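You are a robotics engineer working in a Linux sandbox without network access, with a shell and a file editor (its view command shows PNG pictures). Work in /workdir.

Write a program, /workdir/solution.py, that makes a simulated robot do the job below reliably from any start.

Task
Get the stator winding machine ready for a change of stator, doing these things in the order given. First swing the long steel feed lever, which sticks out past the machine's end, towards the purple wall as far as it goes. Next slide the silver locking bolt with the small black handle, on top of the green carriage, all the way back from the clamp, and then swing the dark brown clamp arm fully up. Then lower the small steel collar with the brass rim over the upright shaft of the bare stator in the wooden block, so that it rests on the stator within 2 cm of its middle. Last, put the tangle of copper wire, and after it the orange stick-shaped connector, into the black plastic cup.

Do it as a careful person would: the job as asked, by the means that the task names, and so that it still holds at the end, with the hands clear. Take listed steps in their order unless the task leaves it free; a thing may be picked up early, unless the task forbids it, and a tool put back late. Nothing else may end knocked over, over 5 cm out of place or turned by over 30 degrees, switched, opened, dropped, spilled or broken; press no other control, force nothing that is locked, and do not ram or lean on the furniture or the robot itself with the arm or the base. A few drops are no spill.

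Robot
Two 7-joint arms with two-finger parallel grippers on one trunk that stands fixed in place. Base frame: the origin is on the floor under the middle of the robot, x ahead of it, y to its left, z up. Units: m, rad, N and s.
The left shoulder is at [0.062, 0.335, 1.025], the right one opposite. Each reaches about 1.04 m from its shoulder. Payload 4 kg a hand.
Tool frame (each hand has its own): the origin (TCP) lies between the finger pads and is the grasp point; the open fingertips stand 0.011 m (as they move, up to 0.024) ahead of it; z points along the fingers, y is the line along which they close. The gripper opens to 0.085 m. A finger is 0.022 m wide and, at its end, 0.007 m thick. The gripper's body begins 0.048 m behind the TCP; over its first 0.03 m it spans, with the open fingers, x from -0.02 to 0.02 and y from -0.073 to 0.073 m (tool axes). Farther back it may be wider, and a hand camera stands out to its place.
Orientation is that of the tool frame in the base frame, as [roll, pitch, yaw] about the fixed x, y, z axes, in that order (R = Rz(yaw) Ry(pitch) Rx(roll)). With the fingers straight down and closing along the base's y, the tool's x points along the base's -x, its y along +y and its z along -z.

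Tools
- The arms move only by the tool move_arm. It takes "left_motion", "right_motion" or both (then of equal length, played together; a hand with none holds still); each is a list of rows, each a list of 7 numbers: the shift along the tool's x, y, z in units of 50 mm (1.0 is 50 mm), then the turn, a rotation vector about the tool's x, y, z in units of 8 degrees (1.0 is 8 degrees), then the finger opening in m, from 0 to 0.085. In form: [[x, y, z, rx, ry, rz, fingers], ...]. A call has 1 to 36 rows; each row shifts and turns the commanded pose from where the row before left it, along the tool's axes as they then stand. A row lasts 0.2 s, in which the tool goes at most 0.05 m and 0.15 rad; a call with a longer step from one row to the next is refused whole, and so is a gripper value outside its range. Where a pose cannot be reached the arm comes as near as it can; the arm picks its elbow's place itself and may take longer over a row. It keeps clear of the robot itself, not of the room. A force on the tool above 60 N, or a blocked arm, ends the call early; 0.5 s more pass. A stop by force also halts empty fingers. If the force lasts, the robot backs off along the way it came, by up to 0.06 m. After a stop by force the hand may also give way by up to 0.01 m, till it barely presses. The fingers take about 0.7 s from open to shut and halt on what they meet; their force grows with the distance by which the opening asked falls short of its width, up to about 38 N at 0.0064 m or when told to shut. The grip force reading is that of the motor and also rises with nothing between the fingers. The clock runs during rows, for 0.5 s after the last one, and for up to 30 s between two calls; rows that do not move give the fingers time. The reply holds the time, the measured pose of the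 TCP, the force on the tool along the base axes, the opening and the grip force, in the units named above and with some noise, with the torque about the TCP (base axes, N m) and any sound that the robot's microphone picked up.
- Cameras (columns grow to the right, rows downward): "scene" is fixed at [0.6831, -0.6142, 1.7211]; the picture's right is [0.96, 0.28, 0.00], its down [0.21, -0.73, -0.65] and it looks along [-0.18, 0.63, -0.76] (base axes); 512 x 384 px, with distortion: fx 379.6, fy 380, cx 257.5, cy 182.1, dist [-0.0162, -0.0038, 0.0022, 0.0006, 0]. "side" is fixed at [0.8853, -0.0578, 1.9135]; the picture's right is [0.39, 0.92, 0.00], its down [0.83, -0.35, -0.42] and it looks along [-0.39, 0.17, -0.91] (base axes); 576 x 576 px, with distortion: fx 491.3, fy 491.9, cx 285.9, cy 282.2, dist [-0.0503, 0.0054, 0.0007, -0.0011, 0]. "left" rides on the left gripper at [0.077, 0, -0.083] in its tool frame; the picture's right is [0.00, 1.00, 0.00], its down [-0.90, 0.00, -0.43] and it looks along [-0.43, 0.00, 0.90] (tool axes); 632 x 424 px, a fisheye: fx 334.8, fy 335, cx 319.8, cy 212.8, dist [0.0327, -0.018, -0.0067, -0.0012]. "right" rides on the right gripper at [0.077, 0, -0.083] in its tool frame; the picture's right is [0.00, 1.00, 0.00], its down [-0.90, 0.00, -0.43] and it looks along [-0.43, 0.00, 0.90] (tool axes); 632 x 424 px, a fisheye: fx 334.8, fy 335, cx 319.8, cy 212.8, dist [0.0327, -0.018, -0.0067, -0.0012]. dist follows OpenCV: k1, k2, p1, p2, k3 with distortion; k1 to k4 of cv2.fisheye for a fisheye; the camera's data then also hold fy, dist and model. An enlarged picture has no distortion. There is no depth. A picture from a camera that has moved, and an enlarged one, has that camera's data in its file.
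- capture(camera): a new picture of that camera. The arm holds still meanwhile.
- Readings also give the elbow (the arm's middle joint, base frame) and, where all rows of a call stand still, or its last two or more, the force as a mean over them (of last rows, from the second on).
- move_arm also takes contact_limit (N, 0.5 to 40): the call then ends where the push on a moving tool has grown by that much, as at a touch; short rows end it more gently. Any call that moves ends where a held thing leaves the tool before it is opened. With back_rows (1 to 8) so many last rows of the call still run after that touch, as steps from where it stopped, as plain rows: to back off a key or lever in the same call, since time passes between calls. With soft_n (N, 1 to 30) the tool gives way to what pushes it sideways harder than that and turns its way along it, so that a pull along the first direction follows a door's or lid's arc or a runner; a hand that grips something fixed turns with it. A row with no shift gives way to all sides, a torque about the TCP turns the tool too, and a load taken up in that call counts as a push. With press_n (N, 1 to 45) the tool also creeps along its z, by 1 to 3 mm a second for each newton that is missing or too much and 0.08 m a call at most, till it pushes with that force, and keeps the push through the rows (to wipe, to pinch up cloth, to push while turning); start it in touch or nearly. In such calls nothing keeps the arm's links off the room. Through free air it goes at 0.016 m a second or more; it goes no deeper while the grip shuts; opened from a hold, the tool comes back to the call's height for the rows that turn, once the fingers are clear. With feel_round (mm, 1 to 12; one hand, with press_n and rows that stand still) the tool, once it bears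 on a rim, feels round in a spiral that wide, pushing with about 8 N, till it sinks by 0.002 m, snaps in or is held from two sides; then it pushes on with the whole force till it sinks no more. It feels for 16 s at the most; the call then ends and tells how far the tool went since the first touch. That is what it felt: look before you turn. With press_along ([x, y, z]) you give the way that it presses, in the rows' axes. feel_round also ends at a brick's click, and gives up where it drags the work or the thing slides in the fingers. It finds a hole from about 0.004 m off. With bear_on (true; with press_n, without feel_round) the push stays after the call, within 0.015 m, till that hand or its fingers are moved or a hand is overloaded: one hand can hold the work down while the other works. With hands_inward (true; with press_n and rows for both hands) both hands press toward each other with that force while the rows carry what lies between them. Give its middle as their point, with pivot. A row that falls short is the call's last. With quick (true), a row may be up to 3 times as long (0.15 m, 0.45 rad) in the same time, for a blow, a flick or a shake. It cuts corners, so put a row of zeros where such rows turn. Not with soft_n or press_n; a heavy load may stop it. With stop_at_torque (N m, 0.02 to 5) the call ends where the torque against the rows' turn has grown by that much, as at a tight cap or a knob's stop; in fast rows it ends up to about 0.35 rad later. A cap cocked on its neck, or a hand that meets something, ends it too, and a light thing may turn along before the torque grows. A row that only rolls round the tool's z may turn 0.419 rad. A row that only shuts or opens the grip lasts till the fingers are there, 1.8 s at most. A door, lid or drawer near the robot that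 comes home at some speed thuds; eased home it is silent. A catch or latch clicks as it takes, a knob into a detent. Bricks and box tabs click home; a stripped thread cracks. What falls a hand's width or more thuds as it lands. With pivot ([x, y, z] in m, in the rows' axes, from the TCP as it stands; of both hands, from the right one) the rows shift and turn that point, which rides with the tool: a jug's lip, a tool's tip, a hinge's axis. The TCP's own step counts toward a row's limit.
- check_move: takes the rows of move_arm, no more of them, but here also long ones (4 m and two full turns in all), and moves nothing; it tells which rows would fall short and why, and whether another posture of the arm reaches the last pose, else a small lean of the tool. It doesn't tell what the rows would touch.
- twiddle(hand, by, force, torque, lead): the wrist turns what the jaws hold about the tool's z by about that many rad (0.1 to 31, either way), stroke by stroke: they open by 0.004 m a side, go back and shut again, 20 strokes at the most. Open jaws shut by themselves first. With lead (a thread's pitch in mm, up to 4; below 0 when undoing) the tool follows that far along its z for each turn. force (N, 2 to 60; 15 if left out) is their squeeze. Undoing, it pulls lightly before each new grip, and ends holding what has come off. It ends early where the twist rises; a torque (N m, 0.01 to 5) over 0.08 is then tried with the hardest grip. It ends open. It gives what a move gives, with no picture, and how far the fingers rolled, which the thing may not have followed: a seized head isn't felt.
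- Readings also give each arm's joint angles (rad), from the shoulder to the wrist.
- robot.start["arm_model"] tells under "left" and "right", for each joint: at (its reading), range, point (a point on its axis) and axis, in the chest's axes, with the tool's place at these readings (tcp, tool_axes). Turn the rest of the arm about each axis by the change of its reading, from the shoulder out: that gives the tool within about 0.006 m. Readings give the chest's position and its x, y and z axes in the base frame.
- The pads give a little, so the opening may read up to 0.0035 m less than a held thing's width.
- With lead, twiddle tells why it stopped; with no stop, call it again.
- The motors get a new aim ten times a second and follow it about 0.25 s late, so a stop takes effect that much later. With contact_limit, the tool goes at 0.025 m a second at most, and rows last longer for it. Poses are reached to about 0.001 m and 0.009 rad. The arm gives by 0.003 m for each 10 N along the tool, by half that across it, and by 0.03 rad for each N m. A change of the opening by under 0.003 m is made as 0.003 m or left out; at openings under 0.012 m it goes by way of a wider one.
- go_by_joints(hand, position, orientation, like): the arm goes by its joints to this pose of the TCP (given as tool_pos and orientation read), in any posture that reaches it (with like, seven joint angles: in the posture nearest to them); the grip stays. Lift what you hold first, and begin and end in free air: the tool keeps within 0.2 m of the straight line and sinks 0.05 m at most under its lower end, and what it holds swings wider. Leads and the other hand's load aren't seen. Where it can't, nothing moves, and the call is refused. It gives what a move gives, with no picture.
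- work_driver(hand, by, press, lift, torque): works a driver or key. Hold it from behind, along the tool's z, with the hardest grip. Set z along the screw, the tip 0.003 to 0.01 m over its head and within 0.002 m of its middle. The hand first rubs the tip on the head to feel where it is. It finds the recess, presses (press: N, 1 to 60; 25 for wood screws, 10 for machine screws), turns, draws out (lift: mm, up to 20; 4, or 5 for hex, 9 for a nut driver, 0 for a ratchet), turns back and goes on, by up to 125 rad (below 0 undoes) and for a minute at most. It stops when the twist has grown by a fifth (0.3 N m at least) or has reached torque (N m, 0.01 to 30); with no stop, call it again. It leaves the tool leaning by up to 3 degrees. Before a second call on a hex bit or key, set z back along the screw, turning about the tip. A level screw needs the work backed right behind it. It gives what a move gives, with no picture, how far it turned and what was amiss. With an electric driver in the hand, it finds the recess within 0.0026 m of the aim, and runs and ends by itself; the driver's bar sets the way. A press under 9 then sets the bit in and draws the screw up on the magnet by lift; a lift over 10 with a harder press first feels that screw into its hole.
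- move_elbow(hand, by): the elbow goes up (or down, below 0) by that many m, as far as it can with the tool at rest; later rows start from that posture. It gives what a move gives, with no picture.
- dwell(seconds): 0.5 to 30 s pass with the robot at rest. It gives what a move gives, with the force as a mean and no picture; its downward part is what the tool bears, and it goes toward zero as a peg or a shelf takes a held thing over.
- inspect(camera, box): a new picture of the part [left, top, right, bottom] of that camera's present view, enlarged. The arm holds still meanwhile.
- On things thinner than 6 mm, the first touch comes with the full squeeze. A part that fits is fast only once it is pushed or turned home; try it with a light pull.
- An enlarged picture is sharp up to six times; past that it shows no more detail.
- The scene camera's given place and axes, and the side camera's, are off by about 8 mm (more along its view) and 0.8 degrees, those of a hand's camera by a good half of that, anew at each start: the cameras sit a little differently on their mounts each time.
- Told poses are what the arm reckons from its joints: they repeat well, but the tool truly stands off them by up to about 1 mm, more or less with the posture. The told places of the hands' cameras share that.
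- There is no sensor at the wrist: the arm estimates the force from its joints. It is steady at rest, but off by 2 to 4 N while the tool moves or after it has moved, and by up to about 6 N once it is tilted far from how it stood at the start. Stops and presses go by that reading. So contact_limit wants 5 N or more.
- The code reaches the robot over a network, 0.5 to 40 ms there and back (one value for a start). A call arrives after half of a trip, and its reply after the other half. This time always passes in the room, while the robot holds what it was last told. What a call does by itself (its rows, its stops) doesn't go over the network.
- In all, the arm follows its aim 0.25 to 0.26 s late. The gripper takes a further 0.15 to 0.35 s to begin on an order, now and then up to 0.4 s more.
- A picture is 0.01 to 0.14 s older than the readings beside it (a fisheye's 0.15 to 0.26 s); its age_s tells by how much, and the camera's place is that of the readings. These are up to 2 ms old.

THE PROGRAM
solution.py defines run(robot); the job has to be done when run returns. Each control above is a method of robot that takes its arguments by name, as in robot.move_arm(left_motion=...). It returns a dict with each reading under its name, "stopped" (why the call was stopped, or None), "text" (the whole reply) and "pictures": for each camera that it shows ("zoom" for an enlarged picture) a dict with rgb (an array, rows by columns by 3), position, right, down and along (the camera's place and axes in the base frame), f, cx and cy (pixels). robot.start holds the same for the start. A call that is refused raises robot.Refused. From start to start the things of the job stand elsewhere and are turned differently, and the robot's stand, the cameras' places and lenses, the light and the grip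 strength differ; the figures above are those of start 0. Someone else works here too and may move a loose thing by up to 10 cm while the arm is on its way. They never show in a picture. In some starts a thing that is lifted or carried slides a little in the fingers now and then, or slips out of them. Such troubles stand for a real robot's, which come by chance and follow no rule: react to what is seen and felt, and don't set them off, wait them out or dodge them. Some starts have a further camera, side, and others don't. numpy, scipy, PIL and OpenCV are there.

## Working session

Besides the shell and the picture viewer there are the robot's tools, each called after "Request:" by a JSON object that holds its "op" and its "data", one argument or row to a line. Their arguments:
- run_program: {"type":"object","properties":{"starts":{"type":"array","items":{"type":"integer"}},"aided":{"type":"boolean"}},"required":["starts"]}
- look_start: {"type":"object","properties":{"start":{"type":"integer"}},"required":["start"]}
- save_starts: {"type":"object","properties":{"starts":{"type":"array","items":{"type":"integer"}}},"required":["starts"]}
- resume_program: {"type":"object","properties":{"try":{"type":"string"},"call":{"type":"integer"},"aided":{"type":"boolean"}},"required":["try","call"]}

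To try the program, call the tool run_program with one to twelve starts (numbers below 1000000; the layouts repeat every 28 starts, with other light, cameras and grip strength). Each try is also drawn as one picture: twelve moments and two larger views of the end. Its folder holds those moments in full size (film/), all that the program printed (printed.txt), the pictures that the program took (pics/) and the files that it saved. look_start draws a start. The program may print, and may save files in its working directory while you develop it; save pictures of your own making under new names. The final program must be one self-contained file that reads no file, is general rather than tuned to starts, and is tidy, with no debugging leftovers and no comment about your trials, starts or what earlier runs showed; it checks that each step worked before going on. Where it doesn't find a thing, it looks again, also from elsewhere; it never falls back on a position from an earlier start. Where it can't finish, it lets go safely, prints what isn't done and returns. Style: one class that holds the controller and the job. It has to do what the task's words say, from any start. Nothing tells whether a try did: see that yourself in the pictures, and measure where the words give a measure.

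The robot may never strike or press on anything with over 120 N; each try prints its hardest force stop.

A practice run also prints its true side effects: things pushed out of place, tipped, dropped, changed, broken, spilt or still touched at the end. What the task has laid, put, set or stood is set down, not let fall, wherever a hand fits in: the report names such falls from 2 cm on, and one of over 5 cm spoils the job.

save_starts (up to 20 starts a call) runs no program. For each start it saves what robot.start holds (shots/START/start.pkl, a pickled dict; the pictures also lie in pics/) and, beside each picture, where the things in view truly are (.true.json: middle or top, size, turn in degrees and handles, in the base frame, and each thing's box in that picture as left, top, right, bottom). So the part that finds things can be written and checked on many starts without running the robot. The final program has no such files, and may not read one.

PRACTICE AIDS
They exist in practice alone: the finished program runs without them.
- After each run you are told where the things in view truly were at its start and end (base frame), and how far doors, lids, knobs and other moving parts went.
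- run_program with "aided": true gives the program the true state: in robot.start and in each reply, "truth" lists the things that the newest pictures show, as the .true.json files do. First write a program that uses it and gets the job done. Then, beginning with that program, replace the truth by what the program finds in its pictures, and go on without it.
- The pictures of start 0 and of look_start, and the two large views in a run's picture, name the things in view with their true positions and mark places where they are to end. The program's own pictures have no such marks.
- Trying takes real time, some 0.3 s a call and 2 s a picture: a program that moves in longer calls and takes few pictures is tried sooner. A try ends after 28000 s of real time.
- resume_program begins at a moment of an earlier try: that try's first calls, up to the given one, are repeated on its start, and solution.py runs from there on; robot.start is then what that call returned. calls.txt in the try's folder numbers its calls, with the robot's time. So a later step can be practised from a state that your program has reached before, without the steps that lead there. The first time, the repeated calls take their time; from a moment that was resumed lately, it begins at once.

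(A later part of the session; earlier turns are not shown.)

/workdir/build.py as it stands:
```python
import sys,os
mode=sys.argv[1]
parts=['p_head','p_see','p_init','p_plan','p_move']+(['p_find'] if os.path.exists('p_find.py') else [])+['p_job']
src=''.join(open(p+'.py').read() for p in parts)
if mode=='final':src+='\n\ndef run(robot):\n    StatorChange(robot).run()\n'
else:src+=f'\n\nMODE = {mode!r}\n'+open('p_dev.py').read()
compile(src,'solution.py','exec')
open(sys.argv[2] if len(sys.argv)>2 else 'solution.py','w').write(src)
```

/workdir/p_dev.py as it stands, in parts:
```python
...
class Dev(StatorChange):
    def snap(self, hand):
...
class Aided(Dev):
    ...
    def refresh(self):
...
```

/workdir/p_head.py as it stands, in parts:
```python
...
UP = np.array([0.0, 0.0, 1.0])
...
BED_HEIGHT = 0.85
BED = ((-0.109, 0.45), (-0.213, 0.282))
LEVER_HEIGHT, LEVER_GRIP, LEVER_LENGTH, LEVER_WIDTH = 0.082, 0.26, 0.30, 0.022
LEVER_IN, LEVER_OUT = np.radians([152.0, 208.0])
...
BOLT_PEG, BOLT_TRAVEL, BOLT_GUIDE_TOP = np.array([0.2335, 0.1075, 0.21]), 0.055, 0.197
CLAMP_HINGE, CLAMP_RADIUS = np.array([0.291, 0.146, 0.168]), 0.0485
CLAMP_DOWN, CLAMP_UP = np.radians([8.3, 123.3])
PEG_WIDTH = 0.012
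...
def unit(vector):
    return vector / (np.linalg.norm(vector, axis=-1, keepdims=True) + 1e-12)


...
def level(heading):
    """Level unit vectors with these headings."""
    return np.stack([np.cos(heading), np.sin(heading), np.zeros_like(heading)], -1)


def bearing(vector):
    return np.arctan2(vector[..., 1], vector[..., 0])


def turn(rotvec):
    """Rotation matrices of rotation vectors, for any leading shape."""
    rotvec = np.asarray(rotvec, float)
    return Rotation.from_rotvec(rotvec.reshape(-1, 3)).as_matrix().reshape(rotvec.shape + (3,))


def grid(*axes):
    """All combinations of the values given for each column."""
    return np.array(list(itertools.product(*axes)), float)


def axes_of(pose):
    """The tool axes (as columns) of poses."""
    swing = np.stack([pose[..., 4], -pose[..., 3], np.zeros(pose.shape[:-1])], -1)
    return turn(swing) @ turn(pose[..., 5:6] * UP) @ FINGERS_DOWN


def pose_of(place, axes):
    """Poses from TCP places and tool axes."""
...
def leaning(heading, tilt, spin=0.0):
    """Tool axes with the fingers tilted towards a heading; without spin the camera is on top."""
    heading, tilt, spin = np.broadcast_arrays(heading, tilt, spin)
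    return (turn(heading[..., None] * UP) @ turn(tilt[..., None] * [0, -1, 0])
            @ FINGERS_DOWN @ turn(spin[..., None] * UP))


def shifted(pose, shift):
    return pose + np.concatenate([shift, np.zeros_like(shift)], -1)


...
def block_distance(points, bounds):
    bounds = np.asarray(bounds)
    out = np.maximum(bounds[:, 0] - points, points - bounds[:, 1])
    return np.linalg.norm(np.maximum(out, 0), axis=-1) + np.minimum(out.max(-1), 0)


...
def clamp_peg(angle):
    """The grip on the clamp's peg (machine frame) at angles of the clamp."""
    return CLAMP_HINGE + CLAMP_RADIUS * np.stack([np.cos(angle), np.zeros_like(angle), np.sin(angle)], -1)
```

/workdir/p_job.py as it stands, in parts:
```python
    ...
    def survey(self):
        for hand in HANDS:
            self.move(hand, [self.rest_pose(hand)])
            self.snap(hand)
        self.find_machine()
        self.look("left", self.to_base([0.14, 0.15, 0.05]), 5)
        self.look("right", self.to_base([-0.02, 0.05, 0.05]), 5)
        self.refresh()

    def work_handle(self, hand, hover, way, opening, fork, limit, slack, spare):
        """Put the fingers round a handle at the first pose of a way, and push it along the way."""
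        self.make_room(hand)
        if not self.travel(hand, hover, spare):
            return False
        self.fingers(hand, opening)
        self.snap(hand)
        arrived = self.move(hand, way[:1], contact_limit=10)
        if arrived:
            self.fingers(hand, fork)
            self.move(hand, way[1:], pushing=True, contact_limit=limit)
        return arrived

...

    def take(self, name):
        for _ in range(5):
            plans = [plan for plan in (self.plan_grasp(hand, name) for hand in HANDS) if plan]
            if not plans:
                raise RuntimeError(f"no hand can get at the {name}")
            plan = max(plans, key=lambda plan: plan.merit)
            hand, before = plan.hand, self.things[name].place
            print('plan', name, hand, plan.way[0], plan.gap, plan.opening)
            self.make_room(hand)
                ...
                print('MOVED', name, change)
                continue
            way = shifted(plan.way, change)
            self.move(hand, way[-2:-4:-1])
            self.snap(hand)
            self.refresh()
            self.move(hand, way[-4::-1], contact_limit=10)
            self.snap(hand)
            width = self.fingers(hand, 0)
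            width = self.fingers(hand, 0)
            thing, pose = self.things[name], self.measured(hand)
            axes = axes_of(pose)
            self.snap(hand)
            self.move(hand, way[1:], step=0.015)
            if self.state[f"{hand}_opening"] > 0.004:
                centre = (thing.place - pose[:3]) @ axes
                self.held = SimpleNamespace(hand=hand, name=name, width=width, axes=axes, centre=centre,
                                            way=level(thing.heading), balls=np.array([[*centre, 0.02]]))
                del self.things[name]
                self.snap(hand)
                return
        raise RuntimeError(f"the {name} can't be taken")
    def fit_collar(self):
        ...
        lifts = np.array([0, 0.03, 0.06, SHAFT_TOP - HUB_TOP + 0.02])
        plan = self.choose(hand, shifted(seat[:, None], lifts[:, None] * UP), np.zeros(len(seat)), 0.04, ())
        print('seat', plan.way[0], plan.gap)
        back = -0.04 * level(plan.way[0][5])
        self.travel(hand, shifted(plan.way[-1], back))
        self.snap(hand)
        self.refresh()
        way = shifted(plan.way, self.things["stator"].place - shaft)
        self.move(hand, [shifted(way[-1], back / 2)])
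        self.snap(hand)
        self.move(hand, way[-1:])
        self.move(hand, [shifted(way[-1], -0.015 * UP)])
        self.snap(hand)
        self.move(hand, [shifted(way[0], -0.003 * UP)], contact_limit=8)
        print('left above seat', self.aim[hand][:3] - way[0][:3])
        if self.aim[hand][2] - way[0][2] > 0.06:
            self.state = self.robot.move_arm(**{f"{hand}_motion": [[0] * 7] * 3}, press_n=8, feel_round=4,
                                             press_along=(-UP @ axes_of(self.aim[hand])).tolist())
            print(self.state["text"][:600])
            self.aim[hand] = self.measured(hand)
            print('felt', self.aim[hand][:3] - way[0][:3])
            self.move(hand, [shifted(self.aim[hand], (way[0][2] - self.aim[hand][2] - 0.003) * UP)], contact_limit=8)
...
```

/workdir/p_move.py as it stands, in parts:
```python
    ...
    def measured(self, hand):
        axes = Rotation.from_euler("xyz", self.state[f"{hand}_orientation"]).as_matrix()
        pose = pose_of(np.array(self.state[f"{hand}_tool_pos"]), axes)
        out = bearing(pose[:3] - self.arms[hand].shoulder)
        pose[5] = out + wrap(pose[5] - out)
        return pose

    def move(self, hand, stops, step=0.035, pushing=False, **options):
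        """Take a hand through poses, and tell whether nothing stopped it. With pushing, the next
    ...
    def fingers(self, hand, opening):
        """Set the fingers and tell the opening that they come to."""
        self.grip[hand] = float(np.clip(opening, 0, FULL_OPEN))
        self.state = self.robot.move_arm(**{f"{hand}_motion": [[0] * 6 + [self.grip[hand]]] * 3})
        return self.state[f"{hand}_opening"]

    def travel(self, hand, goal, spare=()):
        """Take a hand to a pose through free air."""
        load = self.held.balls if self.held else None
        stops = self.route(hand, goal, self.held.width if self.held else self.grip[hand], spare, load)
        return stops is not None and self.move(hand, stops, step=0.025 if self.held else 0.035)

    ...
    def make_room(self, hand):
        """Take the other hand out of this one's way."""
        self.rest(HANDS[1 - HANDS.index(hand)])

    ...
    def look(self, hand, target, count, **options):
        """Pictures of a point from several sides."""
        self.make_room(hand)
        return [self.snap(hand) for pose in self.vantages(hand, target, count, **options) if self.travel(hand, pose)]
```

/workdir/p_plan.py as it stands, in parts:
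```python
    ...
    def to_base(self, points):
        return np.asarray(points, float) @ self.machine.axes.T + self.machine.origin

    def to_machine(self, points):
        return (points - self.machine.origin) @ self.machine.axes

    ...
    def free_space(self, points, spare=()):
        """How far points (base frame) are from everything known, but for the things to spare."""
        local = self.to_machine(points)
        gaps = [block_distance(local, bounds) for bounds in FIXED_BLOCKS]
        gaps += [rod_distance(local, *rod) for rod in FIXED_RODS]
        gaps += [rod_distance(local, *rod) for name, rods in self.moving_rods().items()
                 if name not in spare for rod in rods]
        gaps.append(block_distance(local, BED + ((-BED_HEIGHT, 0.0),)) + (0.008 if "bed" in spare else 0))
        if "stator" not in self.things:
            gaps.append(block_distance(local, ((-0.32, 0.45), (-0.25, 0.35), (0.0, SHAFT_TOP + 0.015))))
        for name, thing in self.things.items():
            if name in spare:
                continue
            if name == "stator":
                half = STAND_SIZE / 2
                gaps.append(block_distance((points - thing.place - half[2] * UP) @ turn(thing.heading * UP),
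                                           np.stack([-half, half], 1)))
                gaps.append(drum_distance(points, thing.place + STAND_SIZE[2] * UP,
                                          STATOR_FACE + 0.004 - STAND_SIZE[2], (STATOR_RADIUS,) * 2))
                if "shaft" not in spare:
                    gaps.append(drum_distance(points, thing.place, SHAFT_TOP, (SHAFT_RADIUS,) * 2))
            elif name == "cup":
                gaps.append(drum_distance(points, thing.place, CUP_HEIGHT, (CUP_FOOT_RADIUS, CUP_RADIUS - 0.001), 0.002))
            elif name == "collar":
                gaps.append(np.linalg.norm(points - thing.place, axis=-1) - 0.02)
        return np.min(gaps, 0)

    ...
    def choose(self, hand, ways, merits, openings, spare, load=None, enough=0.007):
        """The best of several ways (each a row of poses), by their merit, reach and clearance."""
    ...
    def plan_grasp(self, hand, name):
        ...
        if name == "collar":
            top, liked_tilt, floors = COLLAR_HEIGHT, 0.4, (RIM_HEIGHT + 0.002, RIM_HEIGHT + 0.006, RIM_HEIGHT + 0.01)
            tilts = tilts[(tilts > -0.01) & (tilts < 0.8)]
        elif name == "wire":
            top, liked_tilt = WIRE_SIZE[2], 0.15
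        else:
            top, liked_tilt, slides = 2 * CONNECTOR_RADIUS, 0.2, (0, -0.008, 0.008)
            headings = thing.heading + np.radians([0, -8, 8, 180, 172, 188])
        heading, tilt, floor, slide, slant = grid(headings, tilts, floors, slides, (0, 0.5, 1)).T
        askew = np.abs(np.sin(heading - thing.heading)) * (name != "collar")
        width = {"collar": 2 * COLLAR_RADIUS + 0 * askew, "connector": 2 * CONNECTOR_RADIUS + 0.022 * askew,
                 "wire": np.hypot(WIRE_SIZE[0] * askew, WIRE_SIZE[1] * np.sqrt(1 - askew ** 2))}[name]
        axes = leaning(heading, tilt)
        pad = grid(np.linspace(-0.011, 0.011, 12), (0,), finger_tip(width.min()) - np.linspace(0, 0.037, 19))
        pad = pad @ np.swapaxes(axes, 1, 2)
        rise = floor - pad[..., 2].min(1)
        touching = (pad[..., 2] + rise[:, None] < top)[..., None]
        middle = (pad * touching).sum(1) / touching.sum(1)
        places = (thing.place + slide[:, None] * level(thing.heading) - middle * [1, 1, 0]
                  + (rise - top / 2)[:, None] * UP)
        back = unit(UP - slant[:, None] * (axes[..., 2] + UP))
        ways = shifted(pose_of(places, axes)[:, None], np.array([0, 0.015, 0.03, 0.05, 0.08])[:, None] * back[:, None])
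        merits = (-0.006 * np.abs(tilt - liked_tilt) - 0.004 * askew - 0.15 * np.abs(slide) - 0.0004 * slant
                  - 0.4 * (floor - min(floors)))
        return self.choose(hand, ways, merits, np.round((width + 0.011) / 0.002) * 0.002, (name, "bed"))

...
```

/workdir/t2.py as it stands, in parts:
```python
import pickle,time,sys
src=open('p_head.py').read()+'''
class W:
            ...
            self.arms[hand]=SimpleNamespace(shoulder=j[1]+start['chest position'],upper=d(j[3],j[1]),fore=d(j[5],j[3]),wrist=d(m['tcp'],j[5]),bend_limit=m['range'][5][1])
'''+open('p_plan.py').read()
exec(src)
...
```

View /workdir/v/a.png

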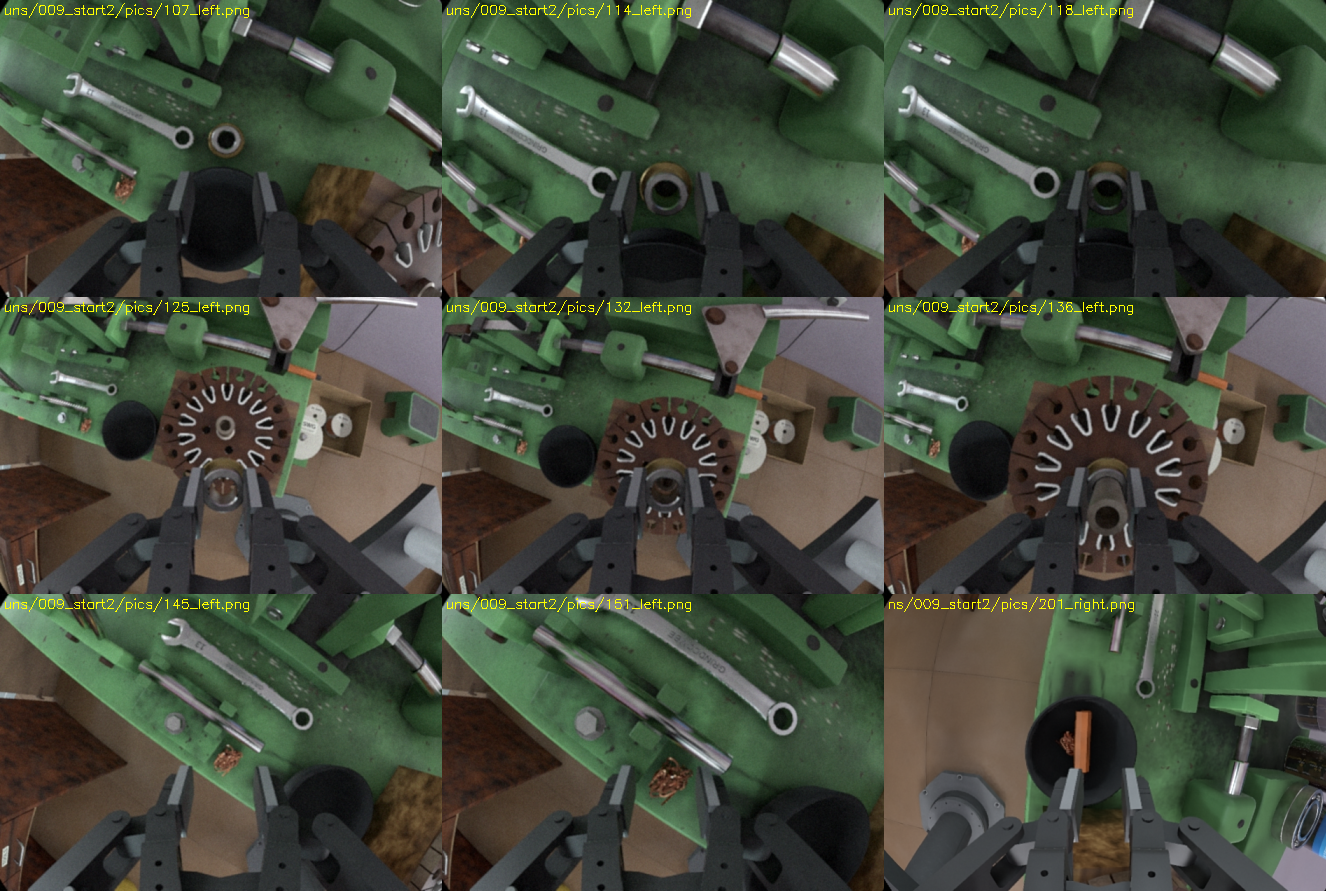

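```bash
cd /workdir && python3 - <<'E'
s=open('p_plan.py').read()
old=s[s.index("        heading, tilt, floor, slide, slant = grid"):s.index("        askew =")]
s=s.replace(old,"        heading, tilt, floor, slide, slant, upright = grid(headings, tilts, floors, slides, (0, 0.4), (0, 0.03)).T\n")
old=s[s.index("        back = unit(UP - slant"):s.index("        return self.choose(hand, ways, merits, np.round")]
s=s.replace(old,'''        lifts = np.array([0, 0.015, 0.03, 0.05, 0.08])
        retreats = slant[:, None] * np.maximum(lifts - upright[:, None], 0)
        shifts = lifts[:, None] * UP - retreats[..., None] * level(heading)[:, None]
        ways = shifted(pose_of(places, axes)[:, None], shifts)
        room = self.free_space(thing.place + shifts - (top / 2 - 0.003) * UP, (name, "bed"))
        scrape = np.maximum(np.minimum(room[:, :1], 0.024) - room, 0)[:, 2:].max(1)
        merits = (-0.006 * np.abs(tilt - liked_tilt) - 0.004 * askew - 0.15 * np.abs(slide) - 0.001 * slant
                  - 0.4 * (floor - min(floors)) - scrape)
        merits[(slant == 0) & (upright > 0)] = -1
''')
s=s.replace("""        gaps.append(block_distance(local, BED + ((-BED_HEIGHT, 0.0),)) + (0.008 if "bed" in spare else 0))
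""","""        if "bed" not in spare:
            gaps.append(block_distance(local, BED + ((-BED_HEIGHT, 0.0),)))
""")
open('p_plan.py','w').write(s)
s=open('p_job.py').read()
a=s.index("    def work_handle");b=s.index("    def take(")
s=s[:a]+'''    def work_handle(self, hand, name, way, back, width, limit):
        """Put the fingers round a handle at the first pose of a way and push it along to its stop.
        Tells where the hand (machine frame) stood at the end if the handle was still with it."""
        self.make_room(hand)
        if not self.travel(hand, shifted(way[0], back), (name,)):
            return None
        self.fingers(hand, width + 0.024)
        self.snap(hand)
        end = None
        if self.move(hand, way[:1], contact_limit=12) and abs(self.fingers(hand, 0) - width) < 0.004:
            self.fingers(hand, width + 0.005)
            self.move(hand, way[1:], pushing=True, contact_limit=limit)
            end = self.to_machine(self.measured(hand)[:3])
            if abs(self.fingers(hand, 0) - width) > 0.004:
                end = None
        self.fingers(hand, width + 0.028)
        self.aim[hand] = self.measured(hand)
        self.move(hand, [shifted(self.aim[hand], back)])
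        self.snap(hand)
        return end

    def swing_lever(self):
        angles = np.linspace(self.machine.lever, LEVER_OUT + 0.05, 16)
        way = pose_of(self.to_base(LEVER_GRIP * level(angles) + (LEVER_HEIGHT + 0.008) * UP),
                      self.machine.axes @ leaning(angles - np.pi, 0.0))
        end = self.work_handle("right", "lever", way, 0.07 * UP, LEVER_WIDTH, 20)
        self.machine.lever = LEVER_OUT
        print('lever end', end is not None and np.degrees(bearing(end) % (2 * np.pi)))
        self.look("right", self.to_base([-0.08, 0.05, 0.02]), 1)

    def slide_bolt(self):
        axes = self.machine.axes @ leaning(-np.pi / 2, 0.96)
        slides = np.array([self.machine.bolt, BOLT_TRAVEL + 0.012])
        way = pose_of(self.to_base(BOLT_PEG + [0, 0.011, 0.013] - slides[:, None] * [1, 0, 0]), axes)
        end = self.work_handle("left", "bolt", way, -0.055 * axes[:, 2], 0.01, 20)
        self.machine.bolt = BOLT_TRAVEL
        print('bolt end', end)

    def raise_clamp(self):
        angles = np.linspace(self.machine.clamp, CLAMP_UP + 0.18, 24)
        rolls = np.maximum(angles - CLAMP_CATCH, CLAMP_DOWN) - np.pi / 2
        axes = self.machine.axes @ turn(rolls[:, None] * [0, -1, 0]) @ leaning(-np.pi / 2, np.pi / 2)
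        bulge = 1 + np.interp(angles - CLAMP_DOWN, (0, CLAMP_CATCH, 2 * CLAMP_CATCH), (0, 0.06, 0))
        way = pose_of(self.to_base(CLAMP_HINGE + bulge[:, None] * (clamp_peg(angles) - CLAMP_HINGE)), axes)
        end = self.work_handle("left", "clamp", way, 0.06 * self.machine.axes[:, 1], PEG_WIDTH, 38)
        self.machine.clamp = CLAMP_UP
        print('clamp end', end is not None and np.degrees(np.arctan2(end[2] - CLAMP_HINGE[2], end[0] - CLAMP_HINGE[0])))

'''+s[b:]
s=s.replace("            width = self.fingers(hand, 0)\n            width = self.fingers(hand, 0)\n","            width = self.fingers(hand, 0)\n")
s=s.replace("""            self.snap(hand)
            self.refresh()
            self.move(hand, way[-4::-1], contact_limit=10)
            self.snap(hand)
""","""            self.snap(hand)
            self.refresh()
            self.move(hand, way[-4::-1], contact_limit=10)
""").replace("""            axes = axes_of(pose)
            self.snap(hand)
""","""            axes = axes_of(pose)
""").replace("""            self.move(hand, [shifted(way[-1], back / 2)])
            self.snap(hand)
""","")
s=s.replace("""        self.move(hand, [shifted(way[-1], back / 2)])
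        self.snap(hand)
""","").replace("""        self.move(hand, [shifted(way[-1], -0.015 * UP)])
        self.snap(hand)
""","""        self.move(hand, [shifted(way[-1], -0.015 * UP)])
""")
open('p_job.py','w').write(s)
s=open('p_head.py').read()
s=s.replace("CLAMP_DOWN, CLAMP_UP = np.radians([8.3, 123.3])","CLAMP_DOWN, CLAMP_UP, CLAMP_CATCH = np.radians([8.3, 123.3, 24.0])")
open('p_head.py','w').write(s)
E
python3 t2.py | cut -d'|' -f1-4 | head -12; python3 build.py aided
```

```text
 0 | coll l h-75 t20 z38 g7 | coll r h-65 t25 z38 g6 | wire l h-25 t5 z26 g7 -> g7 t5 
 1 | coll l h-105 t25 z34 g7 | coll r h-45 t30 z34 g7 | wire l h-85 t10 z27 g7 -> g7 t10 
 2 | coll l h-65 t30 z42 g6 | coll r h-55 t35 z42 g2 | wire l h-55 t20 z28 g0 -> g7 t5 
 3 | coll l h-115 t25 z34 g7 | coll r h35 t5 z33 g3 | wire l h-85 t10 z27 g7 -> g7 t10 
 4 | coll l h-65 t30 z42 g6 | coll r h-65 t30 z42 g6 | wire l h-5 t5 z26 g7 -> g7 t5 
 5 | coll l h-65 t30 z42 g6 | coll r h-55 t40 z42 g0 | wire l h-55 t30 z27 g3 -> g7 t13 
 6 | coll l h-65 t30 z42 g6 | coll r h-55 t35 z42 g1 | wire l h-45 t10 z27 g3 -> g7 t10 
 7 | coll l h-65 t30 z42 g6 | coll r h-55 t30 z42 g2 | wire l h-145 t10 z27 g7 -> g7 t10 
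 8 | coll l h-65 t30 z38 g3 | coll r h-65 t30 z38 g3 | wire l h-35 t10 z27 g7 -> g7 t10 
 9 | coll l h-65 t30 z42 g6 | wire l h-55 t20 z28 g1 -> g7 t12 | conn l h-8 t35 z28 g7 -> g6 t35 
10 | coll l h-115 t30 z34 g6 | wire l h-55 t25 z28 g2 -> g7 t8 | conn r h-8 t35 z28 g7 -> g6 t29 1.2s
11 | coll l h-65 t30 z42 g6 | coll r h-65 t30 z42 g6 | wire l h-55 t20 z28 g0 -> g7 t5 
```

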